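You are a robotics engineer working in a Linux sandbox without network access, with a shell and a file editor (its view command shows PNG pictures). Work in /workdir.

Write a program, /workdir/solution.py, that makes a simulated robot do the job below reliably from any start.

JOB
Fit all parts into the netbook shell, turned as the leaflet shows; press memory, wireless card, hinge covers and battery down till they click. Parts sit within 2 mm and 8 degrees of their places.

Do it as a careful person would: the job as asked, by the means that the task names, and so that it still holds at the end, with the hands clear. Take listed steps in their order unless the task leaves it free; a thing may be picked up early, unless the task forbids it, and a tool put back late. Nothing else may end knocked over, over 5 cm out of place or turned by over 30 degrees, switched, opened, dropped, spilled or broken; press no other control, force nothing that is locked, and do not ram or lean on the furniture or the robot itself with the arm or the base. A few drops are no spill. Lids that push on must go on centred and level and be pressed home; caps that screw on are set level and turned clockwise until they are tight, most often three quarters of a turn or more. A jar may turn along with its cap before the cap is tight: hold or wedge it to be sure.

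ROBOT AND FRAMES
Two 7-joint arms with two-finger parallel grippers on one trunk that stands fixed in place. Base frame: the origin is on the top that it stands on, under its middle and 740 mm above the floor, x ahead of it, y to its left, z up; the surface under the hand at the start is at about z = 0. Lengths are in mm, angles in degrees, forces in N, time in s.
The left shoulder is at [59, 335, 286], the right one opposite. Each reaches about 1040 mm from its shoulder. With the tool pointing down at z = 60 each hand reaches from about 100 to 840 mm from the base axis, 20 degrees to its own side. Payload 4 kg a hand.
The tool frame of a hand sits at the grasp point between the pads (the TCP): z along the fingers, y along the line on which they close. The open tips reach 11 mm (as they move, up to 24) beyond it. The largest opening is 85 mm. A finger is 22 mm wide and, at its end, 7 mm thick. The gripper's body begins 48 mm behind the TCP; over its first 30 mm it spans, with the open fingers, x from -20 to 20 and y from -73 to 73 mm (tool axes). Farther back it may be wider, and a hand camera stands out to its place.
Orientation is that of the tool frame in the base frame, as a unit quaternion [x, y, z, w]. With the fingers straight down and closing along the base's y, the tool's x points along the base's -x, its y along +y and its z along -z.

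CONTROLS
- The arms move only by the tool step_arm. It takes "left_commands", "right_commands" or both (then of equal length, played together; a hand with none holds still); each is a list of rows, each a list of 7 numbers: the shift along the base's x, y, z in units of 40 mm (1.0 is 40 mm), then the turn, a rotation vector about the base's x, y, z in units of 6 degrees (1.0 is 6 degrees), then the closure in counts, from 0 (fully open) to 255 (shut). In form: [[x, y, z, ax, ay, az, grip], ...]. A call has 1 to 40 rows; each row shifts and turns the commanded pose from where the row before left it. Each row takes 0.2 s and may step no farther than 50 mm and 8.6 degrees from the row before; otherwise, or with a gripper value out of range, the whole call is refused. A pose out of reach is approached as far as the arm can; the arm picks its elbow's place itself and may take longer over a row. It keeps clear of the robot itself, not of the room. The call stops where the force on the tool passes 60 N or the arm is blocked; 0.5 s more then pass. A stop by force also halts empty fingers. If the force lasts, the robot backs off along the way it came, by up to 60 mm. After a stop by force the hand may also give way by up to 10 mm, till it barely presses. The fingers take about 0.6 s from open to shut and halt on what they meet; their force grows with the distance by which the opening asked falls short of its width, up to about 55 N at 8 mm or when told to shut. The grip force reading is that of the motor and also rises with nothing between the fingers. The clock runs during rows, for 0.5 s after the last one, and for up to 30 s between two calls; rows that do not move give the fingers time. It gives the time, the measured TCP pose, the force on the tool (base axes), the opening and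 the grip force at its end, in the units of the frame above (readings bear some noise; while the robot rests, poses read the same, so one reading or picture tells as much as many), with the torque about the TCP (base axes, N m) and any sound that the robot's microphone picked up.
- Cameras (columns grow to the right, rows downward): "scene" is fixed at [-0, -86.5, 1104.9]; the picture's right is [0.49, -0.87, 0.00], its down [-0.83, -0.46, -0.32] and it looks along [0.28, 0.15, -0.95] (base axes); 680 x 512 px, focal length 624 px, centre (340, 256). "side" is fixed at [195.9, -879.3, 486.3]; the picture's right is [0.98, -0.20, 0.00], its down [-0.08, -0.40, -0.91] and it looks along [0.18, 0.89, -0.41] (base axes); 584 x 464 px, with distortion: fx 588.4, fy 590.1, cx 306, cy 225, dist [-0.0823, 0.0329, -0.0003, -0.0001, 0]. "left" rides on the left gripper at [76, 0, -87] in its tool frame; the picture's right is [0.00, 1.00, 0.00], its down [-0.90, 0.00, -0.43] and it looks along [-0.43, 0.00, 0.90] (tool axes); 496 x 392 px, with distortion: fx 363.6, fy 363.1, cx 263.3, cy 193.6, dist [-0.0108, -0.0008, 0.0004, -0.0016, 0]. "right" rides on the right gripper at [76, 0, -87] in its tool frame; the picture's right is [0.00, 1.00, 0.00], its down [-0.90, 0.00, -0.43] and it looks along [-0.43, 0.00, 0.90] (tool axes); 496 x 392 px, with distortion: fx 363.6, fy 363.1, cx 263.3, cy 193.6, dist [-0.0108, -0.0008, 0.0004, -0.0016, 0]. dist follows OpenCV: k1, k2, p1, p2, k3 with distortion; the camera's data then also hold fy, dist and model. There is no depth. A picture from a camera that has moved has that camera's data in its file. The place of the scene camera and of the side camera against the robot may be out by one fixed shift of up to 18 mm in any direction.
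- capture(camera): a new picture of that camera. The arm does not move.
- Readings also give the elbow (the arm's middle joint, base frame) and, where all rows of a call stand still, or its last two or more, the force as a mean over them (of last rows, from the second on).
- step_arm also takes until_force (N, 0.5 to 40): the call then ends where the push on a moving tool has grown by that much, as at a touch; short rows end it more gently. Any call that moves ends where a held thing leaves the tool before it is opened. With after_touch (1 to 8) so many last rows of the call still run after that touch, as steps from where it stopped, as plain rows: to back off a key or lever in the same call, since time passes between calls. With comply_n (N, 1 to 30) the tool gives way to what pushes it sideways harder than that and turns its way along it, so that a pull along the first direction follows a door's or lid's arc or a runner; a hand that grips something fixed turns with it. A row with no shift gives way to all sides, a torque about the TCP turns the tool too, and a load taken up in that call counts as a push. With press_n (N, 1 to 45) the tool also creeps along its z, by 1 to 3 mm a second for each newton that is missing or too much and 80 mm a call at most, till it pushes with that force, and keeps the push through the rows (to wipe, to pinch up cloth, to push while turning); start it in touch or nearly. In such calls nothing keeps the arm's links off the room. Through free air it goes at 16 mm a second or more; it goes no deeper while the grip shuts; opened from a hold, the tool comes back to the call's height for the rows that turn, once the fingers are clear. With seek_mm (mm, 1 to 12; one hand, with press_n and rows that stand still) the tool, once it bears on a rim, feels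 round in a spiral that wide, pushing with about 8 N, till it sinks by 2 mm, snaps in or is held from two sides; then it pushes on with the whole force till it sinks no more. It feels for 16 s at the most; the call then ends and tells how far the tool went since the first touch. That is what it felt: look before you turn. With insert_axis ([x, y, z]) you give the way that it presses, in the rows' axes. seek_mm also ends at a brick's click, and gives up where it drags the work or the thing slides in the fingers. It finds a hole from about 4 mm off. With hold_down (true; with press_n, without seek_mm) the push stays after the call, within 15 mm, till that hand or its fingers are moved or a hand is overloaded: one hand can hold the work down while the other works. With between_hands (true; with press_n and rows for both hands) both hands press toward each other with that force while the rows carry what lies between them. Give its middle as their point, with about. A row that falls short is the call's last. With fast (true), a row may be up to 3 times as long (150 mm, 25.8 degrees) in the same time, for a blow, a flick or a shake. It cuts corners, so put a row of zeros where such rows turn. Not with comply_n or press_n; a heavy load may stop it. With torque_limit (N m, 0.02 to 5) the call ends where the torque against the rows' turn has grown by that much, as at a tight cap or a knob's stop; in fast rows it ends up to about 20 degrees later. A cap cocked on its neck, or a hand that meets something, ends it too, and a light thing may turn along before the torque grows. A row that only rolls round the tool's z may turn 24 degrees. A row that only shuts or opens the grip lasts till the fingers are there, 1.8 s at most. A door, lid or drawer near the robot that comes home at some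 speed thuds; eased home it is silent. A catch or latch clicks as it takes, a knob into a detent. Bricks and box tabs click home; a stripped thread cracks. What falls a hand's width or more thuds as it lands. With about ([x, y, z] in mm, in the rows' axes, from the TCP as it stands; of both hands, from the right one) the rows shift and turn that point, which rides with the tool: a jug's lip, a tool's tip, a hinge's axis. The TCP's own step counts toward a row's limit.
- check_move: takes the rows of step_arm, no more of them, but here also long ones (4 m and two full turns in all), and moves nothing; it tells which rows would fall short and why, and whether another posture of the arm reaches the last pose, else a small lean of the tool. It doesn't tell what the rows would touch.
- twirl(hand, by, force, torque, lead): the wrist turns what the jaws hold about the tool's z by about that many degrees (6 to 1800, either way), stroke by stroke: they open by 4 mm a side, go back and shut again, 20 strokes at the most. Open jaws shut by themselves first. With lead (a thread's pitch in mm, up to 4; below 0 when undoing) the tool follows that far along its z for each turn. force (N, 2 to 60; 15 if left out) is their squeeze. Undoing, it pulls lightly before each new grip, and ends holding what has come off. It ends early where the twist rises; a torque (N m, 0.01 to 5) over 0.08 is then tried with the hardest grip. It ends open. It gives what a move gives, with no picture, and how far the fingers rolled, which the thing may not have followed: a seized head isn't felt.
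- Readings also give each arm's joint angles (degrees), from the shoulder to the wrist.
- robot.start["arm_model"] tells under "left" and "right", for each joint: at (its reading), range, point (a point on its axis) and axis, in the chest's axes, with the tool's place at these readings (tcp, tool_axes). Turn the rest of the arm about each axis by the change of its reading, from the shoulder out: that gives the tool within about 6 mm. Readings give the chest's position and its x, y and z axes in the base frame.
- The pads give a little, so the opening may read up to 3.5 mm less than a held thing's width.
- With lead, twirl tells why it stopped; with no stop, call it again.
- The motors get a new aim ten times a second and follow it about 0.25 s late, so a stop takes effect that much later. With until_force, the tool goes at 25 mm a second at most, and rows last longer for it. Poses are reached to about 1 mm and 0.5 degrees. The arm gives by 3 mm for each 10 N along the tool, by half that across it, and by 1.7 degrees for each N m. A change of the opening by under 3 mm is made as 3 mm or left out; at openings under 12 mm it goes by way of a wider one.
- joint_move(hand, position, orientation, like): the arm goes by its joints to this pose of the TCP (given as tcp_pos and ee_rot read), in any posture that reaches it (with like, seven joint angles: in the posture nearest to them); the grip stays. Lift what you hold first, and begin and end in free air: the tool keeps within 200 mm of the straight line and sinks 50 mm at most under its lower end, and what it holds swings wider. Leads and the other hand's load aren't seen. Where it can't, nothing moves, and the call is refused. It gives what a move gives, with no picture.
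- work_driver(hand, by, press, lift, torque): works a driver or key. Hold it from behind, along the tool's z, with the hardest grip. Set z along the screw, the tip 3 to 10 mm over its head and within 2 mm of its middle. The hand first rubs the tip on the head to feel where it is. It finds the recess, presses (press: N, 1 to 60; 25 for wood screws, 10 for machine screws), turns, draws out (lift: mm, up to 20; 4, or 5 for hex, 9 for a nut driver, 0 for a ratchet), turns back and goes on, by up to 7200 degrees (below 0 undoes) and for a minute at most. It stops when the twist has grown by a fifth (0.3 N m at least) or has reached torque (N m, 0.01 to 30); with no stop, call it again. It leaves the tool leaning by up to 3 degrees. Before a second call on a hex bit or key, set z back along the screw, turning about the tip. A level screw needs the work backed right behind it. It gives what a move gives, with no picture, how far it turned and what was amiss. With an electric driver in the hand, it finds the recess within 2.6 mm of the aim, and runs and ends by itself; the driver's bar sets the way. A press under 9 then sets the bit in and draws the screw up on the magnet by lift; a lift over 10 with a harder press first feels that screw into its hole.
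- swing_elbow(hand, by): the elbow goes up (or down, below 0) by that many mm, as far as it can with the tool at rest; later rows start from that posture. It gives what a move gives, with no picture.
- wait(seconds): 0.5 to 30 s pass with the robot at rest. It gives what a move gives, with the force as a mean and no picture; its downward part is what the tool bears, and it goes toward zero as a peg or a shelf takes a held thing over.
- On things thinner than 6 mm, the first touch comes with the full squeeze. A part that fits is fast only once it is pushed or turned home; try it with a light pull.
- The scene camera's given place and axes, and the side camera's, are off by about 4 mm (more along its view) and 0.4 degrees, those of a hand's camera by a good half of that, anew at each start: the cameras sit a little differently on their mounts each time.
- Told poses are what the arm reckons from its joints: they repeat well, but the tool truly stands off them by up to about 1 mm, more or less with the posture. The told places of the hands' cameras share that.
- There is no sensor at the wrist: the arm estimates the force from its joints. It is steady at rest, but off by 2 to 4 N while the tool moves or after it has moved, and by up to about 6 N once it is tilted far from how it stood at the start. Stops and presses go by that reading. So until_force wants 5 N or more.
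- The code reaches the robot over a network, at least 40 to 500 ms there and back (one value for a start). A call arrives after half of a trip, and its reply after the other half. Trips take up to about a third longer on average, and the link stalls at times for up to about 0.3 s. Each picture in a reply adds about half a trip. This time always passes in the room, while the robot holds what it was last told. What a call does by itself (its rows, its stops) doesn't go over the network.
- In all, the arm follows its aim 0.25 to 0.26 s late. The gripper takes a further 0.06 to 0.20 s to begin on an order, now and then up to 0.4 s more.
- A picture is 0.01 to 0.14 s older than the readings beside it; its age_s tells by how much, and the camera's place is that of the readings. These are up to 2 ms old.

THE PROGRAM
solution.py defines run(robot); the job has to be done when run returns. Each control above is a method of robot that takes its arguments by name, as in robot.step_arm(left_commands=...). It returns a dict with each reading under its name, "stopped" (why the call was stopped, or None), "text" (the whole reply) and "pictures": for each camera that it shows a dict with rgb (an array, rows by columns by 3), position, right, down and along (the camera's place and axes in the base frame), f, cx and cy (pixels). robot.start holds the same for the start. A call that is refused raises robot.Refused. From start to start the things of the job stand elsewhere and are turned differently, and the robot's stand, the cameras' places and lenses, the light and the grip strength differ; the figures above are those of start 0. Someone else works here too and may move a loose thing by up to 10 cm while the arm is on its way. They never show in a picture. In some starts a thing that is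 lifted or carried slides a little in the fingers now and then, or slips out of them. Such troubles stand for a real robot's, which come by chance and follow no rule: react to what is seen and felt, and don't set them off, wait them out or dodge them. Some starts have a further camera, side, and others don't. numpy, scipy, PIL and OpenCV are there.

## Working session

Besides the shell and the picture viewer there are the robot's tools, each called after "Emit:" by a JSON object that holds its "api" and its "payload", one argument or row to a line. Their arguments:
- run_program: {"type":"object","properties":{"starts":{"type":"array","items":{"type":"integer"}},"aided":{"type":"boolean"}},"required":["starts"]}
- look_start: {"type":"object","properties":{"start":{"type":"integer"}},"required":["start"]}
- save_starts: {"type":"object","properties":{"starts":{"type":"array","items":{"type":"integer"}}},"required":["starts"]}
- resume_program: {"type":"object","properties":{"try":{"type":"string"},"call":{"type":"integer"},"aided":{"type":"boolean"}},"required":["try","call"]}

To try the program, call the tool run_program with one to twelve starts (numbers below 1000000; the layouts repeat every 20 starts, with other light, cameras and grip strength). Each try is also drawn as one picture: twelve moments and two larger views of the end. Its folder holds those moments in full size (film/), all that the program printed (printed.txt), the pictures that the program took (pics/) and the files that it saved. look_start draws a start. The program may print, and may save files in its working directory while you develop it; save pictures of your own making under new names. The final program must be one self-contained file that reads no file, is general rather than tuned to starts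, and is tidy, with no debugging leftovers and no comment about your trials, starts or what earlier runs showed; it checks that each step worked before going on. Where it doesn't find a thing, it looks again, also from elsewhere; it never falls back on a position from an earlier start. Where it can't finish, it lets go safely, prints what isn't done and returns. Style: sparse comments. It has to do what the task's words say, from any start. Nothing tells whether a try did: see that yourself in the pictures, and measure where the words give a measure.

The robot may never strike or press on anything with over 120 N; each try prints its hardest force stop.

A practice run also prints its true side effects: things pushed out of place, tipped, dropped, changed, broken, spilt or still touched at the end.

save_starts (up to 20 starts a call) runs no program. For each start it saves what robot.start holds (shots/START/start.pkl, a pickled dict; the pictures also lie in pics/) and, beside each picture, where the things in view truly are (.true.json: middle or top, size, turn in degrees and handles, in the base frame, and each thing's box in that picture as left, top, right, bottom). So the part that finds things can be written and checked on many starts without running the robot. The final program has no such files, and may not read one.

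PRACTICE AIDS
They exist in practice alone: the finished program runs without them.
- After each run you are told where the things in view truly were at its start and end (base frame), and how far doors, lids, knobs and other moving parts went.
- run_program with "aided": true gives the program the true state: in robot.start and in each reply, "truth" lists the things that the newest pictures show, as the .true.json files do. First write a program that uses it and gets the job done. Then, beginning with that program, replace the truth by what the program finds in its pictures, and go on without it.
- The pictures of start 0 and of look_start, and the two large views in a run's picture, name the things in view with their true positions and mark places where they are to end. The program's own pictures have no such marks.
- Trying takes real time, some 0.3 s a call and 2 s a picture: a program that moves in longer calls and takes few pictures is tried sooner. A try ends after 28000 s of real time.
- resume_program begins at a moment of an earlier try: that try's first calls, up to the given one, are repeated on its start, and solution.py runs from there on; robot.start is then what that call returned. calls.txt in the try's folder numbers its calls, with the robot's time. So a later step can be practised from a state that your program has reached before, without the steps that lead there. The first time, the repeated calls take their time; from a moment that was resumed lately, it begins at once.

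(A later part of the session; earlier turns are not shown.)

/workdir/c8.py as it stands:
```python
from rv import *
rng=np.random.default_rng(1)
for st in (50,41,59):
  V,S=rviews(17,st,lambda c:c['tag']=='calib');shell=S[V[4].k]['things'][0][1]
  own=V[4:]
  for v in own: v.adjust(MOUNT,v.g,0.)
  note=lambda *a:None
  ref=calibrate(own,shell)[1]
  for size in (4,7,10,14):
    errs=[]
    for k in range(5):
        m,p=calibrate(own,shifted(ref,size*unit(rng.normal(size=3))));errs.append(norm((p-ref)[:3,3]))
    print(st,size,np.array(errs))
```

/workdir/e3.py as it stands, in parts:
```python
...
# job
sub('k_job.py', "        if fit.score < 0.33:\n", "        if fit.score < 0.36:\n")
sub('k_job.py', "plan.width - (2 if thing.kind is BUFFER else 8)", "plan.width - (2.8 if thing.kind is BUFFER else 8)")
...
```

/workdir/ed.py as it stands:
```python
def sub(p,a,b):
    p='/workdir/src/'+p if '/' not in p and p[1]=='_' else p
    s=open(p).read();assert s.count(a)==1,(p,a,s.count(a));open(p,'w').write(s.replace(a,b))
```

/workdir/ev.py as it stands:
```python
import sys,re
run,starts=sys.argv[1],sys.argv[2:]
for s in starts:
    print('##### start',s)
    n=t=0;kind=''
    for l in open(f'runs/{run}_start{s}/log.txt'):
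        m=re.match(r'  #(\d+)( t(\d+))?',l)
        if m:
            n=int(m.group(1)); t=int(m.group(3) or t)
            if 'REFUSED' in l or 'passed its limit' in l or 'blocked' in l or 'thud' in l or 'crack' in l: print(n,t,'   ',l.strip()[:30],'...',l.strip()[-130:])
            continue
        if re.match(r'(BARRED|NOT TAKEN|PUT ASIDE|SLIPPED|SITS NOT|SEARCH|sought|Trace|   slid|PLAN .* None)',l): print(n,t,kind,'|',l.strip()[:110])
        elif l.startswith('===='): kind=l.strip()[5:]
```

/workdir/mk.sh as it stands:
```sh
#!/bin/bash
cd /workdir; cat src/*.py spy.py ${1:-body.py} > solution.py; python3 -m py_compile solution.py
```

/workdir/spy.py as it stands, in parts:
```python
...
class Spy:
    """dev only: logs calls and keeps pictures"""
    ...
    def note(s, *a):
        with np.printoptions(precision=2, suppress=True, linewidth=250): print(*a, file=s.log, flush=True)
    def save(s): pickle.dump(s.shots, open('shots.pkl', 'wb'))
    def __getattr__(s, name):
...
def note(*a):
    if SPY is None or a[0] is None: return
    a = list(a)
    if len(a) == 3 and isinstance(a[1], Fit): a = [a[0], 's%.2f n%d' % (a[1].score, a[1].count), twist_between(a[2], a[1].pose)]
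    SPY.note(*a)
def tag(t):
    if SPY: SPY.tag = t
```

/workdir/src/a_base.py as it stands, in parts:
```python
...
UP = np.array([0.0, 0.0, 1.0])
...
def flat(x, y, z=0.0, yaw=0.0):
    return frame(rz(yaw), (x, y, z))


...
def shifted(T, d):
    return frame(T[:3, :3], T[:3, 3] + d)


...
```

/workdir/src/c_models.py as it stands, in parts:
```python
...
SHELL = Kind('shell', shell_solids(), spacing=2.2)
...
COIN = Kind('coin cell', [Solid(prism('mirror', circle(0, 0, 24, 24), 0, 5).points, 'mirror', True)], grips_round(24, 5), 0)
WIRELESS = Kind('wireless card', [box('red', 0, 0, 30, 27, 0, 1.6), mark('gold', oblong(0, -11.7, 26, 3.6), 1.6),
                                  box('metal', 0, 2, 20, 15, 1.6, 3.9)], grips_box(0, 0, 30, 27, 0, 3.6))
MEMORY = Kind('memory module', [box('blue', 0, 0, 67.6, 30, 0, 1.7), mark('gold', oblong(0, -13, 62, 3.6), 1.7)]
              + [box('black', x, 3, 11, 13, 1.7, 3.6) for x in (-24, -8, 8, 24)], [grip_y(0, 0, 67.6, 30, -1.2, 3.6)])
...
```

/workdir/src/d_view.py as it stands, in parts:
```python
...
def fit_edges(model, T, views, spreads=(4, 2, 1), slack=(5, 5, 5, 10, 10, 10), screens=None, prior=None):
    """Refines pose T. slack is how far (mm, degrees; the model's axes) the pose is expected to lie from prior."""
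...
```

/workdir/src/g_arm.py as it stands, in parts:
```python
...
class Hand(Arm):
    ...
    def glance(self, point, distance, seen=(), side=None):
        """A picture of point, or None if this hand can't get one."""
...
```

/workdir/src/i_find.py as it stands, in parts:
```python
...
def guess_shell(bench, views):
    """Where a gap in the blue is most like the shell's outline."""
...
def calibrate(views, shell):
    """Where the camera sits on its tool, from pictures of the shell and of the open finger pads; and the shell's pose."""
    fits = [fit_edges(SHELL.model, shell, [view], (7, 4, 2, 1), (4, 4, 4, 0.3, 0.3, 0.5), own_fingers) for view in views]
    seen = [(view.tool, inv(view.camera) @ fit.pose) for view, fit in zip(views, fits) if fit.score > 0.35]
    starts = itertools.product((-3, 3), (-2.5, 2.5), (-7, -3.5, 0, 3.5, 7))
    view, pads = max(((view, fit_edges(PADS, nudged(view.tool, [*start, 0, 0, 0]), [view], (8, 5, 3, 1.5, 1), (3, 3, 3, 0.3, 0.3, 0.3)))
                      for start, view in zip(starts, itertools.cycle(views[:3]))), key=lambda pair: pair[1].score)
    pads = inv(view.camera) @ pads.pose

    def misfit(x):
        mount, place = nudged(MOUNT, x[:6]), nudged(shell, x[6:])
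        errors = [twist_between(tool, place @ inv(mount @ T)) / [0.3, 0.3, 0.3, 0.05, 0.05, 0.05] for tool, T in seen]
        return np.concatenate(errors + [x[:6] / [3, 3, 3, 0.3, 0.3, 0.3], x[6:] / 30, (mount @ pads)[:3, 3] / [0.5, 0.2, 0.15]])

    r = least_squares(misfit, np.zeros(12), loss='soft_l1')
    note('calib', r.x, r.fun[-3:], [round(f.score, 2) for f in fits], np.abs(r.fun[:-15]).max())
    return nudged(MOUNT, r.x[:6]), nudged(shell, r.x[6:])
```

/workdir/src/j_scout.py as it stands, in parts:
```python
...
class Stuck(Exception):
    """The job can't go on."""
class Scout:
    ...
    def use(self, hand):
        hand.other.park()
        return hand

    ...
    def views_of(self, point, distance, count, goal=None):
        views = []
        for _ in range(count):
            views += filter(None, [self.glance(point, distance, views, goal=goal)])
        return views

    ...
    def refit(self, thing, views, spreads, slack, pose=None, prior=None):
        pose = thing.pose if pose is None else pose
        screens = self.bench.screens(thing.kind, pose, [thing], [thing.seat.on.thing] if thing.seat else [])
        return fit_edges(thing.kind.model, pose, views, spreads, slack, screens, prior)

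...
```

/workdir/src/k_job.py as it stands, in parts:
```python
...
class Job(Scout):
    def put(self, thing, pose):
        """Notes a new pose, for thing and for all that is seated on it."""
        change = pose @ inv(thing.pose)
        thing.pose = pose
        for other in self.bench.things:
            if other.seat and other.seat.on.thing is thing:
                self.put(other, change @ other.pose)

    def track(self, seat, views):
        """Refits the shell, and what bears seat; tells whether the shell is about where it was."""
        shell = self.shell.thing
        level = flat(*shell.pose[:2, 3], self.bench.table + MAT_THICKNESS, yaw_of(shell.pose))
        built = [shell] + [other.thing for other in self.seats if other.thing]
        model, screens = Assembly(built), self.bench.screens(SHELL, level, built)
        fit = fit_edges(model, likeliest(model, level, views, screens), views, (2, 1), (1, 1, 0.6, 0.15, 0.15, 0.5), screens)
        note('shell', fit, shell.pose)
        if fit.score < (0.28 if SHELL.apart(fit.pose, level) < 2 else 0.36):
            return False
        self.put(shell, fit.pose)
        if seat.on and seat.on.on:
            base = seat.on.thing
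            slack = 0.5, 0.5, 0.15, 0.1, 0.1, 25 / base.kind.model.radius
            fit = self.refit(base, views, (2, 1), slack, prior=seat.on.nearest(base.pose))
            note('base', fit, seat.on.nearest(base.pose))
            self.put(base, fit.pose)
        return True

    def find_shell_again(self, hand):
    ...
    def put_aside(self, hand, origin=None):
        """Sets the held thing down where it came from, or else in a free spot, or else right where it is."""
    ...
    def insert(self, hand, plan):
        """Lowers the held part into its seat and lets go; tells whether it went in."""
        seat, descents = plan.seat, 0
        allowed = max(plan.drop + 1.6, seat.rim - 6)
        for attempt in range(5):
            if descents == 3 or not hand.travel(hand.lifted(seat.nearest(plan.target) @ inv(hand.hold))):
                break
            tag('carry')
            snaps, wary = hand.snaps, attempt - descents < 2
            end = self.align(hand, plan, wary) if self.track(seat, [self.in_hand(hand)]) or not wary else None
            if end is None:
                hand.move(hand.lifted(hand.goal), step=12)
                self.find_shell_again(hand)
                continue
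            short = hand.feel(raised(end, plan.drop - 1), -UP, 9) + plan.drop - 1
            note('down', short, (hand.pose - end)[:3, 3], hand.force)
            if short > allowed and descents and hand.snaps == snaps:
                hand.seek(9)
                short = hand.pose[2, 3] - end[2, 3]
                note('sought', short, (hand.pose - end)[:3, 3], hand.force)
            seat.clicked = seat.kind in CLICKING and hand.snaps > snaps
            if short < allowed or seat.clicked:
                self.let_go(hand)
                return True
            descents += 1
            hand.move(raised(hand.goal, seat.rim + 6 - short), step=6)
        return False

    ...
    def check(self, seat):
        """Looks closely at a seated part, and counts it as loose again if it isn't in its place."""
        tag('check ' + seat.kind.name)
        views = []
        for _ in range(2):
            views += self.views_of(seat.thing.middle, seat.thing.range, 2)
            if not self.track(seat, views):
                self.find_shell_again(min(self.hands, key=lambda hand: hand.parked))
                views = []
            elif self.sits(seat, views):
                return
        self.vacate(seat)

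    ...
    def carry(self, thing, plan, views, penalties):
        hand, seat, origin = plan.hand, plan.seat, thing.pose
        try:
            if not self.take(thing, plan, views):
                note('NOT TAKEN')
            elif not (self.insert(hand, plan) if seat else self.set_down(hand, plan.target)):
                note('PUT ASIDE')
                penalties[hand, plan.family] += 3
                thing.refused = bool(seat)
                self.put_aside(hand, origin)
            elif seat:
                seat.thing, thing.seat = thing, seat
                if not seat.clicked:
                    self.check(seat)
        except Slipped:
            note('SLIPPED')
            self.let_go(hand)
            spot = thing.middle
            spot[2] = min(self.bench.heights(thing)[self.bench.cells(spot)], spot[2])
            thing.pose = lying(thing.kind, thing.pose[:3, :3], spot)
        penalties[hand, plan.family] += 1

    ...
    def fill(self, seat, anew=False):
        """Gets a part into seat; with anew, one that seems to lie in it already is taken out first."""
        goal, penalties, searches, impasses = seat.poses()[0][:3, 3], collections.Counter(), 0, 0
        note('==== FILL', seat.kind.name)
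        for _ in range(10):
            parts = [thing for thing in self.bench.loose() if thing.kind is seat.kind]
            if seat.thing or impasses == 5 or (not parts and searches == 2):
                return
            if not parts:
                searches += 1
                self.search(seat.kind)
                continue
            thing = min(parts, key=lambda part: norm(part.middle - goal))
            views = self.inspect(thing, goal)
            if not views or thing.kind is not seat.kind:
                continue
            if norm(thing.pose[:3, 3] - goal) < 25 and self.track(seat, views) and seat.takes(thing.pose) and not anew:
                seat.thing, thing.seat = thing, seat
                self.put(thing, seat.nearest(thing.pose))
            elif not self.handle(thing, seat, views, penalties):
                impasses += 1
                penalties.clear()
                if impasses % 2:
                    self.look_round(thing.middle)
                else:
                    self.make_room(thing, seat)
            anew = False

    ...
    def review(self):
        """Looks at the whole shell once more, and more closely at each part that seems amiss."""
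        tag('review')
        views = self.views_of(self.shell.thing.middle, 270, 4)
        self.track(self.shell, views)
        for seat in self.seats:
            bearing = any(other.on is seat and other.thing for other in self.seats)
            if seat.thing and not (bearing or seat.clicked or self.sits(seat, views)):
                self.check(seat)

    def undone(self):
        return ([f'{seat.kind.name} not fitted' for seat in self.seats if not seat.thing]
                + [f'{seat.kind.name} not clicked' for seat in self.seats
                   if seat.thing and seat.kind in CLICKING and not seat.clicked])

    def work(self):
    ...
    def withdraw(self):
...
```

```bash
cd /workdir && python3 - <<'E'
from ed import sub
sub('i_find.py',"""    fits = [fit_edges(SHELL.model, shell, [view], (7, 4, 2, 1), (4, 4, 4, 0.3, 0.3, 0.5), own_fingers) for view in views]
""","""    guesses = [shifted(shell, 8 * way) for way in np.vstack([np.zeros(3), np.eye(3), -np.eye(3)])]
    fits = [max((fit_edges(SHELL.model, T, [view], (7, 4, 2, 1), (4, 4, 4, 0.3, 0.3, 0.5), own_fingers) for T in guesses),
                key=lambda fit: fit.score) for view in views]
""")
sub('i_find.py',", np.abs(r.fun[:-15]).max())",", np.abs(r.fun[:-15]).max(initial=0))")
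sub('k_job.py',"""        shell = self.shell.thing
        for pose in (shell.pose, shell.pose @ flat(0, -100)):
            tag('shell again')
            view = hand.glance(pose[:3, 3], 420, side=UP)
            if view and not self.track(self.shell, [view]):
                guess = guess_shell(self.bench, [view])
                guess = guess @ flat(0, 0, 0, 180 * (guess[:2, 0] @ pose[:2, 0] < 0))
                self.put(shell, self.refit(shell, [view], (8, 5, 3), (8, 8, 0.6, 0.1, 0.1, 4), guess).pose)
            if view and self.track(self.shell, [view]):
                return
        raise Stuck('the shell is no longer to be seen')
""","""        \"\"\"Looks for the shell from on high; tells whether it was found.\"\"\"
        shell = self.shell.thing
        last = shell.pose
        for pose in (last, last @ flat(0, -100)):
            tag('shell again')
            view = hand.glance(pose[:3, 3], 420, side=UP)
            if view and not self.track(self.shell, [view]):
                guess = guess_shell(self.bench, [view])
                guess = guess @ flat(0, 0, 0, 180 * (guess[:2, 0] @ pose[:2, 0] < 0))
                self.put(shell, self.refit(shell, [view], (8, 5, 3), (8, 8, 0.6, 0.1, 0.1, 4), guess).pose)
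            if view and self.track(self.shell, [view]):
                return True
            self.put(shell, last)
        return False

    def regain_shell(self):
        if not any(self.find_shell_again(self.use(hand)) for hand in sorted(self.hands, key=lambda hand: hand.parked)):
            raise Stuck('the shell is no longer to be seen')
""")
sub('k_job.py',"""                self.find_shell_again(hand)
                continue
""","""                if self.find_shell_again(hand):
                    continue
                break
""")
sub('k_job.py',"""                self.find_shell_again(min(self.hands, key=lambda hand: hand.parked))
""","""                self.regain_shell()
""")
sub('k_job.py',"""                self.put_aside(hand, origin)
            elif seat:""","""                self.put_aside(hand, origin)
                if seat:
                    self.review()
            elif seat:""")
sub('k_job.py',"""        self.track(self.shell, views)
        for seat in self.seats:
            bearing""","""        if not self.track(self.shell, views):
            self.regain_shell()
            views = self.views_of(self.shell.thing.middle, 270, 4)
        for seat in self.seats:
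            bearing""")
sub('k_job.py',"if seat.thing or impasses == 5 or","if seat.thing or not seat.on.thing or impasses == 5 or")
E
export OMP_NUM_THREADS=1 OPENBLAS_NUM_THREADS=1; time python3 c8.py; cat src/a_base.py | sed -n 1,30p
```

```text
50 4 [0.06 0.06 0.03 0.12 0.07]
50 7 [0.07 0.06 0.07 0.09 0.05]
50 10 [0.12 0.13 0.07 0.16 0.1 ]
50 14 [0.2  0.07 0.14 0.85 0.14]
41 4 [0.13 0.13 0.13 0.08 0.04]
41 7 [0.15 0.09 0.11 0.16 0.03]
41 10 [0.12 0.19 0.19 0.01 0.02]
41 14 [0.36 0.23 0.04 0.22 0.03]
59 4 [0.15 0.03 0.01 0.06 0.03]
59 7 [0.1  0.12 0.18 0.08 0.12]
59 10 [0.11 0.02 0.06 0.04 0.1 ]
59 14 [0.07 0.04 0.1  0.08 0.07]
"""Fits the parts into the netbook shell, in the leaflet's order, guided by the hand cameras."""
import collections
import functools
import itertools
import math

import cv2
import numpy as np
from scipy import ndimage
from scipy.optimize import least_squares
from scipy.spatial import ConvexHull, KDTree
from scipy.spatial.transform import Rotation
from scipy.stats import trim_mean


# ---------------------------------------------------------------- frames (mm, degrees)

UP = np.array([0.0, 0.0, 1.0])
DOWN = np.diag([-1.0, 1.0, -1.0])


def norm(v):
    return float(np.linalg.norm(v))


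def unit(v):
    v = np.asarray(v, float)
    return v / np.maximum(np.linalg.norm(v, axis=-1, keepdims=True), 1e-12)


real	3m46.839s
user	3m45.957s
sys	0m0.680s
```

```bash
cd /workdir && for f in runs/01[67]_start*/log.txt; do grep -A1 'review' $f | grep '^shell' | head -1 | cut -c7-11; done | sort | tr '\n' ' '
cat > body_drop.py <<'E'
import traceback
class Dropper(Spy):
    """dev only: lets go of a carried part now and then, to practise the recovery"""
    def __init__(s, robot):
        super().__init__(robot)
        s.rng = np.random.default_rng(int(abs(robot.start['left_tcp_pos'][0]) * 10) + int(robot.start['pictures']['scene']['rgb'].sum() % 9973))
        s.fate = {}
    def step_arm(s, **kw):
        call = Spy.__getattr__(s, 'step_arm')
        side = 'left' if 'left_commands' in kw else 'right'
        hand = s.job and next(h for h in s.job.hands if h.side == side)
        rows = kw[side + '_commands']
        if hand and hand.held and len(kw) == 1 and len(rows) > 2 and any(any(r[:6]) for r in rows):
            t = hand.held
            if t not in s.fate:
                p = 0.6 if t.kind in (MEMORY, WIRELESS, COIN) else 0.3
                s.fate[t] = (s.rng.choice([0, 1, 1, 1]) if s.rng.random() < p else -1)
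            if s.fate[t] == 0:
                k = int(s.rng.integers(1, len(rows)))
                g = rows[0][6]
                s.note('DROP', t.kind.name)
                r = call(**{side + '_commands': rows[:k] + [r[:6] + [max(0, g - 45)] for r in (rows[k:k + 1] + [[0.0] * 7] * 3)]})
                s.fate[t] = -1
                r = dict(call(**{side + '_commands': [[0.0] * 6 + [g]]}))
                r['stopped'] = 'the held thing left the tool'
                return r
            s.fate[t] -= 1
        return call(**kw)
def run(robot):
    global SPY
    SPY=robot=Dropper(robot)
    job=robot.job=Job(robot)
    try: job.work()
    except Exception as error: note(traceback.format_exc());print('EXC',repr(error))
    try: job.withdraw()
    except Exception as error: note(traceback.format_exc());print('EXC',repr(error))
    print(job.undone() or 'done');robot.save()
E
sed -i 's/(BARRED|NOT/(DROP|BARRED|NOT/' ev.py
./mk.sh body_drop.py && mkdir -p old/m18 && cp src/*.py old/m18/; grep -h 'left the tool' runs/016*/log.txt | head -3 | cut -c1-300
```

```text
s0.49 s0.50 s0.50 s0.51 s0.51 s0.51 s0.52 s0.52 s0.53 s0.54 s0.54 s0.55 s0.56 s0.57 s0.57 s0.58 s0.58 s0.59 s0.59 s0.60 s0.60 s0.60 s0.61 s0.62   #731 t1009 step r 26 g223 [464.9, 101.6, 77.9] F [-1.5, -0.5, -0.9] w 10.7 0.0 q [35, 51, -30, 80, 41, 54, 97]  ['stopped in row 24 (right hand): the held thing left the tool; the commanded pose is now the measured one']
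  #290 t464 step r 6 g163 [485.9, -205.3, 72.3] F [-2.9, 0.3, -2.6] w 30.8 0.1 q [-1, 39, -26, 105, 25, 42, 48]  ['stopped in row 6 (right hand): the held thing left the tool; the commanded pose is now the measured one']
  #1062 t1617 step l 9 g223 [301.3, -148.4, 74.2] F [0.5, -1.0, -0.3] w 10.4 0.0 q [72, 45, 16, 86, -15, 51, -59]  ['stopped in row 5 (left hand): the held thing left the tool; the commanded pose is now the measured one']
```

Emit:
{"api": "run_program", "payload": {
  "starts": [60,61,62,63,64,65,66,67,68,69,50,71]
}}

```text
start 60: the program ran to its end; ended at 5869 s after 3485 calls; force stops 1, the hardest at 63 N; side effects: none; picture: runs/018_start60/film.png
truly, at the start (base frame, mm): green main board middle [451.0, 347.0, 16.0], turned -20.0 degrees; coin cell middle [196.0, 315.0, 18.0], turned -90.0 degrees; copper heat sink middle [415.0, 186.0, 14.0], turned 170.0 degrees; flat fan middle [327.0, 321.0, 14.0], turned -101.0 degrees; port board middle [409.0, -254.0, 19.0], turned -136.0 degrees; flash drive middle [436.0, -205.0, 13.0], turned -94.0 degrees; card reader middle [351.0, -198.0, 14.0], turned -110.0 degrees; charging inlet middle [339.0, -298.0, 16.0], turned -109.0 degrees; netbook speaker middle [126.0, 272.0, 8.0], turned -176.0 degrees; drive buffer middle [462.0, -327.0, 15.0], turned 0.0 degrees; lid hinge middle [483.0, 7.0, 14.0], turned 2.0 degrees; netbook speaker middle [44.0, 83.0, 8.0], turned -50.0 degrees; drive buffer middle [492.0, -363.0, 7.0], turned -107.0 degrees; lid hinge middle [274.0, -279.0, 17.0], turned 80.0 degrees; blue memory module middle [256.0, 290.0, 17.0], turned -90.0 degrees; wireless card middle [259.0, 200.0, 17.0], turned -84.0 degrees
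truly, at the end (base frame, mm): green main board middle [334.0, 59.0, 22.0], turned -85.0 degrees; coin cell middle [308.0, 88.0, 20.0], turned -107.0 degrees; copper heat sink middle [349.0, 82.0, 23.0], turned 95.0 degrees; flat fan middle [360.0, -45.0, 17.0], turned -175.0 degrees; port board middle [331.0, -98.0, 20.0], turned -85.0 degrees; flash drive middle [287.0, -54.0, 16.0], turned -85.0 degrees; card reader middle [270.0, 50.0, 17.0], turned 95.0 degrees; charging inlet middle [375.0, -109.0, 19.0], turned -85.0 degrees; netbook speaker middle [266.0, 114.0, 19.0], turned 95.0 degrees; drive buffer middle [284.0, -18.0, 18.0], turned 58.0 degrees; lid hinge middle [420.0, -69.0, 20.0], turned 95.0 degrees; netbook speaker middle [285.0, -113.0, 19.0], turned -85.0 degrees; drive buffer middle [289.0, -90.0, 18.0], turned -166.0 degrees; lid hinge middle [399.0, 124.0, 20.0], turned 95.0 degrees; blue memory module middle [312.0, 33.0, 20.0], turned -86.0 degrees; wireless card middle [360.0, 15.0, 20.0], turned -85.0 degrees
['hinge not fitted', 'hinge cover not fitted', 'battery not fitted']

start 61: the program ran to its end; ended at 1600 s after 1142 calls; force stops 0; side effects: none; picture: runs/018_start61/film.png
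truly, at the start (base frame, mm): green main board middle [396.0, 46.0, 20.0], turned -154.0 degrees; coin cell middle [199.0, -134.0, 18.0], turned -45.0 degrees; copper heat sink middle [478.0, -41.0, 14.0], turned -89.0 degrees; flat fan middle [275.0, -20.0, 14.0], turned 134.0 degrees; port board middle [749.0, -491.0, 14.0], turned -60.0 degrees; flash drive middle [736.0, -331.0, 13.0], turned -49.0 degrees; card reader middle [696.0, -366.0, 14.0], turned -18.0 degrees; charging inlet middle [840.0, -360.0, 8.0], turned 176.0 degrees; netbook speaker middle [234.0, -417.0, 8.0], turned -62.0 degrees; drive buffer middle [811.0, -449.0, 15.0], turned -160.0 degrees; lid hinge middle [624.0, -397.0, 17.0], turned 8.0 degrees; netbook speaker middle [328.0, -374.0, 8.0], turned 92.0 degrees; drive buffer middle [690.0, -416.0, 15.0], turned 77.0 degrees; lid hinge middle [639.0, -474.0, 17.0], turned -45.0 degrees; blue memory module middle [259.0, -109.0, 17.0], turned -45.0 degrees; wireless card middle [325.0, -170.0, 17.0], turned -39.0 degrees
truly, at the end (base frame, mm): green main board middle [488.0, -217.0, 22.0], turned -44.0 degrees; coin cell middle [448.0, -213.0, 20.0], turned -19.0 degrees; copper heat sink middle [484.0, -190.0, 23.0], turned -44.0 degrees; flat fan middle [575.0, -278.0, 17.0], turned 46.0 degrees; port board middle [589.0, -336.0, 20.0], turned -43.0 degrees; flash drive middle [527.0, -332.0, 16.0], turned -44.0 degrees; card reader middle [445.0, -266.0, 17.0], turned -44.0 degrees; charging inlet middle [630.0, -314.0, 19.0], turned 136.0 degrees; netbook speaker middle [564.0, -378.0, 19.0], turned -44.0 degrees; drive buffer middle [552.0, -357.0, 18.0], turned -73.0 degrees; lid hinge middle [491.0, -124.0, 20.0],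 turned -44.0 degrees; netbook speaker middle [400.0, -221.0, 19.0], turned 136.0 degrees; drive buffer middle [500.0, -307.0, 18.0], turned 97.0 degrees; lid hinge middle [656.0, -282.0, 20.0], turned -44.0 degrees; blue memory module middle [488.0, -251.0, 20.0], turned -44.0 degrees; wireless card middle [536.0, -234.0, 20.0], turned -44.0 degrees
done

start 62: the program ran to its end; ended at 1962 s after 1137 calls; force stops 0; side effects: none; picture: runs/018_start62/film.png
truly, at the start (base frame, mm): green main board middle [471.0, 353.0, 16.0], turned 75.0 degrees; coin cell middle [196.0, 315.0, 18.0], turned -90.0 degrees; copper heat sink middle [323.0, 212.0, 14.0], turned -95.0 degrees; flat fan middle [340.0, 290.0, 14.0], turned 6.0 degrees; port board middle [450.0, -296.0, 21.0], turned -135.0 degrees; flash drive middle [449.0, -223.0, 13.0], turned -88.0 degrees; card reader middle [364.0, -168.0, 14.0], turned 46.0 degrees; charging inlet middle [489.0, -364.0, 8.0], turned -46.0 degrees; netbook speaker middle [79.0, 168.0, 8.0], turned -42.0 degrees; drive buffer middle [437.0, -364.0, 7.0], turned 61.0 degrees; lid hinge middle [299.0, -190.0, 17.0], turned -95.0 degrees; netbook speaker middle [189.0, 260.0, 16.0], turned -140.0 degrees; drive buffer middle [409.0, -358.0, 5.0], turned -180.0 degrees; lid hinge middle [266.0, -271.0, 17.0], turned -58.0 degrees; blue memory module middle [256.0, 290.0, 17.0], turned -90.0 degrees; wireless card middle [259.0, 200.0, 17.0], turned -84.0 degrees
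truly, at the end (base frame, mm): green main board middle [344.0, 52.0, 22.0], turned -90.0 degrees; coin cell middle [319.0, 84.0, 20.0], turned -105.0 degrees; copper heat sink middle [361.0, 75.0, 23.0], turned -90.0 degrees; flat fan middle [361.0, -53.0, 17.0], turned 0.0 degrees; port board middle [328.0, -102.0, 20.0], turned -90.0 degrees; flash drive middle [288.0, -55.0, 16.0], turned -90.0 degrees; card reader middle [279.0, 49.0, 17.0], turned 90.0 degrees; charging inlet middle [372.0, -117.0, 19.0], turned 90.0 degrees; netbook speaker middle [281.0, -114.0, 19.0], turned -90.0 degrees; drive buffer middle [288.0, -91.0, 18.0], turned 112.0 degrees; lid hinge middle [413.0, 113.0, 20.0], turned -90.0 degrees; netbook speaker middle [280.0, 114.0, 19.0], turned -90.0 degrees; drive buffer middle [288.0, -19.0, 18.0], turned 38.0 degrees; lid hinge middle [414.0, -114.0, 20.0], turned -90.0 degrees; blue memory module middle [320.0, 28.0, 20.0], turned -90.0 degrees; wireless card middle [366.0, 6.0, 20.0], turned -90.0 degrees
done

start 63: the program ran to its end; ended at 1416 s after 1033 calls; force stops 0; side effects: none; picture: runs/018_start63/film.png
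truly, at the start (base frame, mm): green main board middle [511.0, 309.0, 21.0], turned -72.0 degrees; coin cell middle [246.0, 315.0, 18.0], turned -90.0 degrees; copper heat sink middle [373.0, 212.0, 14.0], turned -95.0 degrees; flat fan middle [371.0, 305.0, 14.0], turned -86.0 degrees; port board middle [489.0, -352.0, 14.0], turned 114.0 degrees; flash drive middle [486.0, -205.0, 13.0], turned -94.0 degrees; card reader middle [426.0, -210.0, 14.0], turned -101.0 degrees; charging inlet middle [469.0, -301.0, 16.0], turned -2.0 degrees; netbook speaker middle [172.0, 162.0, 8.0], turned -86.0 degrees; drive buffer middle [351.0, -286.0, 15.0], turned -88.0 degrees; lid hinge middle [355.0, -223.0, 17.0], turned 78.0 degrees; netbook speaker middle [290.0, 370.0, 10.0], turned 111.0 degrees; drive buffer middle [540.0, -286.0, 7.0], turned 27.0 degrees; lid hinge middle [321.0, -339.0, 17.0], turned -145.0 degrees; blue memory module middle [306.0, 290.0, 17.0], turned -90.0 degrees; wireless card middle [309.0, 200.0, 17.0], turned -84.0 degrees
truly, at the end (base frame, mm): green main board middle [395.0, 52.0, 22.0], turned -90.0 degrees; coin cell middle [371.0, 83.0, 20.0], turned -117.0 degrees; copper heat sink middle [412.0, 73.0, 23.0], turned -90.0 degrees; flat fan middle [412.0, -53.0, 17.0], turned -90.0 degrees; port board middle [379.0, -103.0, 20.0], turned -90.0 degrees; flash drive middle [339.0, -56.0, 16.0], turned -90.0 degrees; card reader middle [331.0, 49.0, 17.0], turned -90.0 degrees; charging inlet middle [423.0, -118.0, 19.0], turned 90.0 degrees; netbook speaker middle [332.0, 113.0, 19.0], turned -90.0 degrees; drive buffer middle [339.0, -20.0, 18.0], turned -41.0 degrees; lid hinge middle [465.0, 113.0, 20.0], turned 90.0 degrees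; netbook speaker middle [332.0, -115.0, 19.0], turned -90.0 degrees; drive buffer middle [339.0, -92.0, 18.0], turned 23.0 degrees; lid hinge middle [465.0, -115.0, 20.0], turned -91.0 degrees; blue memory module middle [371.0, 28.0, 20.0], turned -90.0 degrees; wireless card middle [417.0, 6.0, 20.0], turned -90.0 degrees
done

start 64: the program ran to its end; ended at 1664 s after 1131 calls; force stops 0; side effects: none; picture: runs/018_start64/film.png
truly, at the start (base frame, mm): green main board middle [493.0, 277.0, 19.0], turned -124.0 degrees; coin cell middle [246.0, 265.0, 18.0], turned -90.0 degrees; copper heat sink middle [373.0, 162.0, 14.0], turned -95.0 degrees; flat fan middle [376.0, 304.0, 13.0], turned 83.0 degrees; port board middle [515.0, -324.0, 17.0], turned -122.0 degrees; flash drive middle [486.0, -255.0, 13.0], turned -94.0 degrees; card reader middle [530.0, -127.0, 12.0], turned 180.0 degrees; charging inlet middle [357.0, -306.0, 16.0], turned 169.0 degrees; netbook speaker middle [119.0, 155.0, 8.0], turned 40.0 degrees; drive buffer middle [315.0, -283.0, 15.0], turned -159.0 degrees; lid hinge middle [534.0, -188.0, 14.0], turned -10.0 degrees; netbook speaker middle [165.0, 275.0, 8.0], turned -5.0 degrees; drive buffer middle [373.0, -414.0, 7.0], turned -85.0 degrees; lid hinge middle [323.0, -369.0, 17.0], turned 108.0 degrees; blue memory module middle [306.0, 240.0, 17.0], turned -90.0 degrees; wireless card middle [309.0, 150.0, 17.0], turned -84.0 degrees
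truly, at the end (base frame, mm): green main board middle [396.0, 3.0, 22.0], turned -90.0 degrees; coin cell middle [372.0, 35.0, 20.0], turned -114.0 degrees; copper heat sink middle [413.0, 25.0, 23.0], turned -90.0 degrees; flat fan middle [413.0, -102.0, 17.0], turned 1.0 degrees; port board middle [381.0, -151.0, 20.0], turned -90.0 degrees; flash drive middle [340.0, -105.0, 16.0], turned -90.0 degrees; card reader middle [332.0, 0.0, 17.0], turned 90.0 degrees; charging inlet middle [425.0, -167.0, 19.0], turned -90.0 degrees; netbook speaker middle [333.0, 64.0, 19.0], turned 90.0 degrees; drive buffer middle [340.0, -69.0, 18.0], turned -150.0 degrees; lid hinge middle [466.0, 65.0, 20.0], turned -88.0 degrees; netbook speaker middle [333.0, -163.0, 19.0], turned 90.0 degrees; drive buffer middle [340.0, -141.0, 18.0], turned -23.0 degrees; lid hinge middle [466.0, -163.0, 20.0], turned 90.0 degrees; blue memory module middle [372.0, -21.0, 20.0], turned -89.0 degrees; wireless card middle [418.0, -43.0, 20.0], turned -91.0 degrees
done

start 65: the program ran to its end; ended at 1796 s after 1213 calls; force stops 0; side effects: none; picture: runs/018_start65/film.png
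truly, at the start (base frame, mm): green main board middle [501.0, 295.0, 22.0], turned 176.0 degrees; coin cell middle [246.0, 315.0, 18.0], turned -90.0 degrees; copper heat sink middle [373.0, 212.0, 14.0], turned -95.0 degrees; flat fan middle [371.0, 305.0, 14.0], turned -86.0 degrees; port board middle [487.0, -259.0, 18.0], turned 120.0 degrees; flash drive middle [486.0, -205.0, 13.0], turned -94.0 degrees; card reader middle [407.0, -170.0, 14.0], turned -88.0 degrees; charging inlet middle [373.0, -244.0, 16.0], turned 29.0 degrees; netbook speaker middle [199.0, 218.0, 11.0], turned 117.0 degrees; drive buffer middle [364.0, -303.0, 15.0], turned -48.0 degrees; lid hinge middle [349.0, -190.0, 17.0], turned -95.0 degrees; netbook speaker middle [133.0, 203.0, 8.0], turned 8.0 degrees; drive buffer middle [334.0, -326.0, 15.0], turned 9.0 degrees; lid hinge middle [421.0, -354.0, 16.0], turned 18.0 degrees; blue memory module middle [306.0, 290.0, 17.0], turned -90.0 degrees; wireless card middle [309.0, 200.0, 17.0], turned -84.0 degrees
truly, at the end (base frame, mm): green main board middle [392.0, 51.0, 22.0], turned -92.0 degrees; coin cell middle [369.0, 84.0, 20.0], turned -109.0 degrees; copper heat sink middle [410.0, 73.0, 23.0], turned -92.0 degrees; flat fan middle [407.0, -55.0, 17.0], turned -92.0 degrees; port board middle [372.0, -103.0, 20.0], turned -92.0 degrees; flash drive middle [334.0, -55.0, 16.0], turned -92.0 degrees; card reader middle [328.0, 50.0, 17.0], turned -92.0 degrees; charging inlet middle [416.0, -120.0, 19.0], turned 88.0 degrees; netbook speaker middle [331.0, 114.0, 19.0], turned -92.0 degrees; drive buffer middle [334.0, -19.0, 18.0], turned 3.0 degrees; lid hinge middle [463.0, 110.0, 20.0], turned -92.0 degrees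; netbook speaker middle [324.0, -114.0, 19.0], turned -91.0 degrees; drive buffer middle [332.0, -91.0, 18.0], turned -34.0 degrees; lid hinge middle [458.0, -118.0, 20.0], turned 88.0 degrees; blue memory module middle [367.0, 28.0, 20.0], turned -91.0 degrees; wireless card middle [413.0, 5.0, 20.0], turned -93.0 degrees
done

start 66: the program ran to its end; ended at 3026 s after 2083 calls; force stops 2, the hardest at 63 N; side effects: none; picture: runs/018_start66/film.png
truly, at the start (base frame, mm): green main board middle [487.0, 252.0, 15.0], turned 174.0 degrees; coin cell middle [246.0, 215.0, 18.0], turned -90.0 degrees; copper heat sink middle [380.0, 85.0, 14.0], turned -178.0 degrees; flat fan middle [371.0, 205.0, 14.0], turned -86.0 degrees; port board middle [334.0, -433.0, 14.0], turned -20.0 degrees; flash drive middle [486.0, -305.0, 13.0], turned -94.0 degrees; card reader middle [428.0, -284.0, 14.0], turned 5.0 degrees; charging inlet middle [446.0, -466.0, 8.0], turned -76.0 degrees; netbook speaker middle [180.0, 94.0, 8.0], turned 55.0 degrees; drive buffer middle [325.0, -358.0, 15.0], turned 179.0 degrees; lid hinge middle [371.0, -311.0, 17.0], turned 82.0 degrees; netbook speaker middle [135.0, 142.0, 8.0], turned -177.0 degrees; drive buffer middle [413.0, -412.0, 15.0], turned 134.0 degrees; lid hinge middle [501.0, -463.0, 14.0], turned 132.0 degrees; blue memory module middle [306.0, 190.0, 17.0], turned -90.0 degrees; wireless card middle [309.0, 100.0, 17.0], turned -84.0 degrees
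truly, at the end (base frame, mm): green main board middle [396.0, -50.0, 22.0], turned -90.0 degrees; coin cell middle [372.0, -18.0, 20.0], turned -122.0 degrees; copper heat sink middle [413.0, -27.0, 23.0], turned -90.0 degrees; flat fan middle [413.0, -154.0, 17.0], turned -89.0 degrees; port board middle [380.0, -204.0, 20.0], turned -89.0 degrees; flash drive middle [341.0, -157.0, 16.0], turned -90.0 degrees; card reader middle [332.0, -53.0, 17.0], turned 90.0 degrees; charging inlet middle [425.0, -220.0, 19.0], turned -89.0 degrees; netbook speaker middle [333.0, 11.0, 19.0], turned 90.0 degrees; drive buffer middle [340.0, -121.0, 18.0], turned -125.0 degrees; lid hinge middle [465.0, 12.0, 20.0], turned 90.0 degrees; netbook speaker middle [333.0, -217.0, 19.0], turned 90.0 degrees; drive buffer middle [340.0, -193.0, 18.0], turned 172.0 degrees; lid hinge middle [467.0, -216.0, 20.0], turned -89.0 degrees; blue memory module middle [372.0, -74.0, 20.0], turned -90.0 degrees; wireless card middle [418.0, -96.0, 20.0], turned -90.0 degrees
done

start 67: the program ran to its end; ended at 2253 s after 1367 calls; force stops 0; side effects: none; picture: runs/018_start67/film.png
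truly, at the start (base frame, mm): green main board middle [419.0, 155.0, 23.0], turned -90.0 degrees; coin cell middle [196.0, 215.0, 18.0], turned -90.0 degrees; copper heat sink middle [323.0, 112.0, 14.0], turned -95.0 degrees; flat fan middle [332.0, 225.0, 14.0], turned -76.0 degrees; port board middle [415.0, -425.0, 18.0], turned 33.0 degrees; flash drive middle [436.0, -305.0, 13.0], turned -94.0 degrees; card reader middle [471.0, -106.0, 14.0], turned -94.0 degrees; charging inlet middle [355.0, -399.0, 16.0], turned 178.0 degrees; netbook speaker middle [161.0, 48.0, 14.0], turned 135.0 degrees; drive buffer middle [366.0, -445.0, 15.0], turned 22.0 degrees; lid hinge middle [312.0, -319.0, 17.0], turned 7.0 degrees; netbook speaker middle [90.0, -63.0, 8.0], turned -108.0 degrees; drive buffer middle [263.0, -301.0, 15.0], turned 40.0 degrees; lid hinge middle [291.0, -413.0, 17.0], turned -149.0 degrees; blue memory module middle [256.0, 190.0, 17.0], turned -90.0 degrees; wireless card middle [259.0, 100.0, 17.0], turned -84.0 degrees
truly, at the end (base frame, mm): green main board middle [345.0, -48.0, 22.0], turned -90.0 degrees; coin cell middle [321.0, -16.0, 20.0], turned -113.0 degrees; copper heat sink middle [362.0, -25.0, 23.0], turned -89.0 degrees; flat fan middle [362.0, -152.0, 17.0], turned -90.0 degrees; port board middle [330.0, -203.0, 20.0], turned -90.0 degrees; flash drive middle [290.0, -156.0, 16.0], turned -90.0 degrees; card reader middle [282.0, -51.0, 17.0], turned -90.0 degrees; charging inlet middle [374.0, -217.0, 19.0], turned -90.0 degrees; netbook speaker middle [283.0, 13.0, 19.0], turned 90.0 degrees; drive buffer middle [290.0, -191.0, 18.0], turned 85.0 degrees; lid hinge middle [415.0, 13.0, 20.0], turned 90.0 degrees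; netbook speaker middle [283.0, -215.0, 19.0], turned 90.0 degrees; drive buffer middle [289.0, -120.0, 18.0], turned -157.0 degrees; lid hinge middle [416.0, -214.0, 20.0], turned -90.0 degrees; blue memory module middle [321.0, -72.0, 20.0], turned -91.0 degrees; wireless card middle [367.0, -94.0, 20.0], turned -89.0 degrees
done

start 68: the program ran to its end; ended at 7011 s after 4013 calls; force stops 1, the hardest at 61 N; side effects: none; picture: runs/018_start68/film.png
truly, at the start (base frame, mm): green main board middle [444.0, 332.0, 18.0], turned 142.0 degrees; coin cell middle [196.0, 315.0, 18.0], turned -90.0 degrees; copper heat sink middle [326.0, 192.0, 14.0], turned 76.0 degrees; flat fan middle [321.0, 305.0, 14.0], turned -86.0 degrees; port board middle [469.0, -229.0, 14.0], turned -180.0 degrees; flash drive middle [448.0, -173.0, 13.0], turned 89.0 degrees; card reader middle [385.0, -195.0, 14.0], turned 117.0 degrees; charging inlet middle [296.0, -304.0, 16.0], turned -80.0 degrees; netbook speaker middle [44.0, 115.0, 8.0], turned -114.0 degrees; drive buffer middle [475.0, -334.0, 15.0], turned 11.0 degrees; lid hinge middle [333.0, -199.0, 17.0], turned 7.0 degrees; netbook speaker middle [107.0, 124.0, 8.0], turned 87.0 degrees; drive buffer middle [298.0, -336.0, 15.0], turned 57.0 degrees; lid hinge middle [270.0, -164.0, 17.0], turned -176.0 degrees; blue memory module middle [256.0, 290.0, 17.0], turned -90.0 degrees; wireless card middle [259.0, 200.0, 17.0], turned -84.0 degrees
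truly, at the end (base frame, mm): green main board middle [335.0, 49.0, 22.0], turned -99.0 degrees; coin cell middle [316.0, 85.0, 20.0], turned -151.0 degrees; copper heat sink middle [355.0, 69.0, 23.0], turned 81.0 degrees; flat fan middle [335.0, -57.0, 17.0], turned -99.0 degrees; port board middle [295.0, -102.0, 20.0], turned -99.0 degrees; flash drive middle [262.0, -49.0, 16.0], turned -99.0 degrees; card reader middle [271.0, 56.0, 17.0], turned 81.0 degrees; charging inlet middle [336.0, -123.0, 19.0], turned -99.0 degrees; netbook speaker middle [246.0, -107.0, 19.0], turned -99.0 degrees; drive buffer middle [257.0, -85.0, 18.0], turned -28.0 degrees; lid hinge middle [412.0, 98.0, 20.0], turned 81.0 degrees; netbook speaker middle [282.0, 119.0, 19.0], turned 81.0 degrees; drive buffer middle [268.0, -14.0, 18.0], turned 59.0 degrees; lid hinge middle [406.0, 66.0, 20.0], turned -99.0 degrees; blue memory module middle [307.0, 29.0, 20.0], turned -99.0 degrees; wireless card middle [342.0, 31.0, 22.0], turned 65.0 degrees
['wireless card not fitted', 'hinge not fitted', 'hinge cover not fitted', 'battery not fitted']

start 69: the program did not end by itself; ended at 1165 s after 734 calls; force stops 0; side effects: refit sink is still touched; picture: runs/018_start69/film.png
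truly, at the start (base frame, mm): green main board middle [478.0, 324.0, 19.0], turned -112.0 degrees; coin cell middle [246.0, 315.0, 18.0], turned -90.0 degrees; copper heat sink middle [373.0, 212.0, 14.0], turned -95.0 degrees; flat fan middle [371.0, 305.0, 14.0], turned -86.0 degrees; port board middle [530.0, -250.0, 13.0], turned 24.0 degrees; flash drive middle [486.0, -205.0, 13.0], turned -94.0 degrees; card reader middle [419.0, -204.0, 14.0], turned 112.0 degrees; charging inlet middle [500.0, -364.0, 8.0], turned 0.0 degrees; netbook speaker middle [201.0, 217.0, 11.0], turned 75.0 degrees; drive buffer middle [541.0, -343.0, 7.0], turned -32.0 degrees; lid hinge middle [349.0, -190.0, 17.0], turned -95.0 degrees; netbook speaker middle [94.0, 184.0, 8.0], turned 157.0 degrees; drive buffer middle [364.0, -331.0, 15.0], turned -37.0 degrees; lid hinge middle [322.0, -265.0, 17.0], turned -85.0 degrees; blue memory module middle [306.0, 290.0, 17.0], turned -90.0 degrees; wireless card middle [309.0, 200.0, 17.0], turned -84.0 degrees
truly, at the end (base frame, mm): green main board middle [395.0, 56.0, 22.0], turned -90.0 degrees; coin cell middle [371.0, 88.0, 20.0], turned -113.0 degrees; copper heat sink middle [413.0, 78.0, 34.0], turned -90.0 degrees; flat fan middle [412.0, -49.0, 17.0], turned -90.0 degrees; port board middle [379.0, -99.0, 20.0], turned -90.0 degrees; flash drive middle [339.0, -52.0, 16.0], turned -90.0 degrees; card reader middle [330.0, 53.0, 17.0], turned 90.0 degrees; charging inlet middle [422.0, -114.0, 19.0], turned 89.0 degrees; netbook speaker middle [332.0, 117.0, 19.0], turned 90.0 degrees; drive buffer middle [339.0, -88.0, 18.0], turned 6.0 degrees; lid hinge middle [349.0, -190.0, 17.0], turned -95.0 degrees;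 netbook speaker middle [332.0, -111.0, 19.0], turned 90.0 degrees; drive buffer middle [339.0, -16.0, 18.0], turned 28.0 degrees; lid hinge middle [322.0, -265.0, 17.0], turned -85.0 degrees; blue memory module middle [371.0, 32.0, 21.0], turned -90.0 degrees; wireless card middle [417.0, 10.0, 21.0], turned -90.0 degrees

start 50: the program ran to its end; ended at 2142 s after 1278 calls; force stops 0; side effects: none; picture: runs/018_start50/film.png
truly, at the start (base frame, mm): green main board middle [486.0, 259.0, 21.0], turned 10.0 degrees; coin cell middle [246.0, 265.0, 18.0], turned -90.0 degrees; copper heat sink middle [444.0, 125.0, 14.0], turned 3.0 degrees; flat fan middle [360.0, 238.0, 14.0], turned 96.0 degrees; port board middle [415.0, -304.0, 14.0], turned -168.0 degrees; flash drive middle [486.0, -255.0, 13.0], turned -94.0 degrees; card reader middle [419.0, -242.0, 14.0], turned -83.0 degrees; charging inlet middle [501.0, -398.0, 16.0], turned 37.0 degrees; netbook speaker middle [180.0, 125.0, 8.0], turned 102.0 degrees; drive buffer middle [363.0, -331.0, 15.0], turned 45.0 degrees; lid hinge middle [349.0, -240.0, 17.0], turned -95.0 degrees; netbook speaker middle [194.0, 179.0, 8.0], turned -66.0 degrees; drive buffer middle [334.0, -350.0, 15.0], turned 50.0 degrees; lid hinge middle [428.0, -415.0, 14.0], turned 48.0 degrees; blue memory module middle [306.0, 240.0, 17.0], turned -90.0 degrees; wireless card middle [309.0, 150.0, 17.0], turned -84.0 degrees
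truly, at the end (base frame, mm): green main board middle [396.0, 4.0, 22.0], turned -90.0 degrees; coin cell middle [372.0, 36.0, 20.0], turned 54.0 degrees; copper heat sink middle [413.0, 27.0, 23.0], turned 90.0 degrees; flat fan middle [413.0, -101.0, 17.0], turned 90.0 degrees; port board middle [380.0, -150.0, 20.0], turned -90.0 degrees; flash drive middle [340.0, -104.0, 16.0], turned -90.0 degrees; card reader middle [331.0, 1.0, 17.0], turned -90.0 degrees; charging inlet middle [424.0, -166.0, 19.0], turned 90.0 degrees; netbook speaker middle [332.0, 65.0, 19.0], turned 90.0 degrees; drive buffer middle [340.0, -68.0, 18.0], turned 84.0 degrees; lid hinge middle [465.0, 66.0, 20.0], turned -90.0 degrees; netbook speaker middle [333.0, -163.0, 19.0], turned -90.0 degrees; drive buffer middle [340.0, -140.0, 18.0], turned 7.0 degrees; lid hinge middle [466.0, -162.0, 20.0], turned 90.0 degrees; blue memory module middle [372.0, -20.0, 20.0], turned -90.0 degrees; wireless card middle [418.0, -42.0, 20.0], turned -90.0 degrees
done

start 71: the program ran to its end; ended at 6348 s after 4285 calls; force stops 0; side effects: none; picture: runs/018_start71/film.png
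truly, at the start (base frame, mm): green main board middle [472.0, 266.0, 20.0], turned 81.0 degrees; coin cell middle [246.0, 265.0, 18.0], turned -90.0 degrees; copper heat sink middle [373.0, 162.0, 14.0], turned -95.0 degrees; flat fan middle [371.0, 255.0, 14.0], turned -86.0 degrees; port board middle [507.0, -415.0, 11.0], turned 92.0 degrees; flash drive middle [508.0, -251.0, 13.0], turned 6.0 degrees; card reader middle [401.0, -250.0, 14.0], turned -58.0 degrees; charging inlet middle [484.0, -313.0, 16.0], turned -70.0 degrees; netbook speaker middle [241.0, 122.0, 16.0], turned -2.0 degrees; drive buffer middle [394.0, -337.0, 15.0], turned -9.0 degrees; lid hinge middle [349.0, -240.0, 17.0], turned -95.0 degrees; netbook speaker middle [226.0, 72.0, 16.0], turned 60.0 degrees; drive buffer middle [391.0, -290.0, 15.0], turned 91.0 degrees; lid hinge middle [327.0, -357.0, 17.0], turned 153.0 degrees; blue memory module middle [306.0, 240.0, 17.0], turned -90.0 degrees; wireless card middle [309.0, 150.0, 17.0], turned -84.0 degrees
truly, at the end (base frame, mm): green main board middle [290.0, 46.0, 22.0], turned -81.0 degrees; coin cell middle [261.0, 74.0, 20.0], turned -100.0 degrees; copper heat sink middle [481.0, -192.0, 14.0], turned 155.0 degrees; flat fan middle [324.0, -55.0, 17.0], turned -81.0 degrees; port board middle [300.0, -110.0, 20.0], turned -78.0 degrees; flash drive middle [253.0, -70.0, 16.0], turned -81.0 degrees; card reader middle [228.0, 33.0, 17.0], turned -81.0 degrees; charging inlet middle [345.0, -118.0, 19.0], turned -81.0 degrees; netbook speaker middle [255.0, -129.0, 19.0], turned -81.0 degrees; drive buffer middle [258.0, -105.0, 18.0], turned 32.0 degrees; lid hinge middle [351.0, 117.0, 20.0], turned -81.0 degrees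; netbook speaker middle [219.0, 96.0, 19.0], turned 99.0 degrees; drive buffer middle [246.0, -34.0, 18.0], turned -148.0 degrees; lid hinge middle [386.0, -109.0, 20.0], turned -81.0 degrees; blue memory module middle [270.0, 19.0, 20.0], turned -82.0 degrees; wireless card middle [302.0, 76.0, 19.0], turned -91.0 degrees
['port board not fitted', 'wireless card not fitted', 'heat sink not fitted']
```

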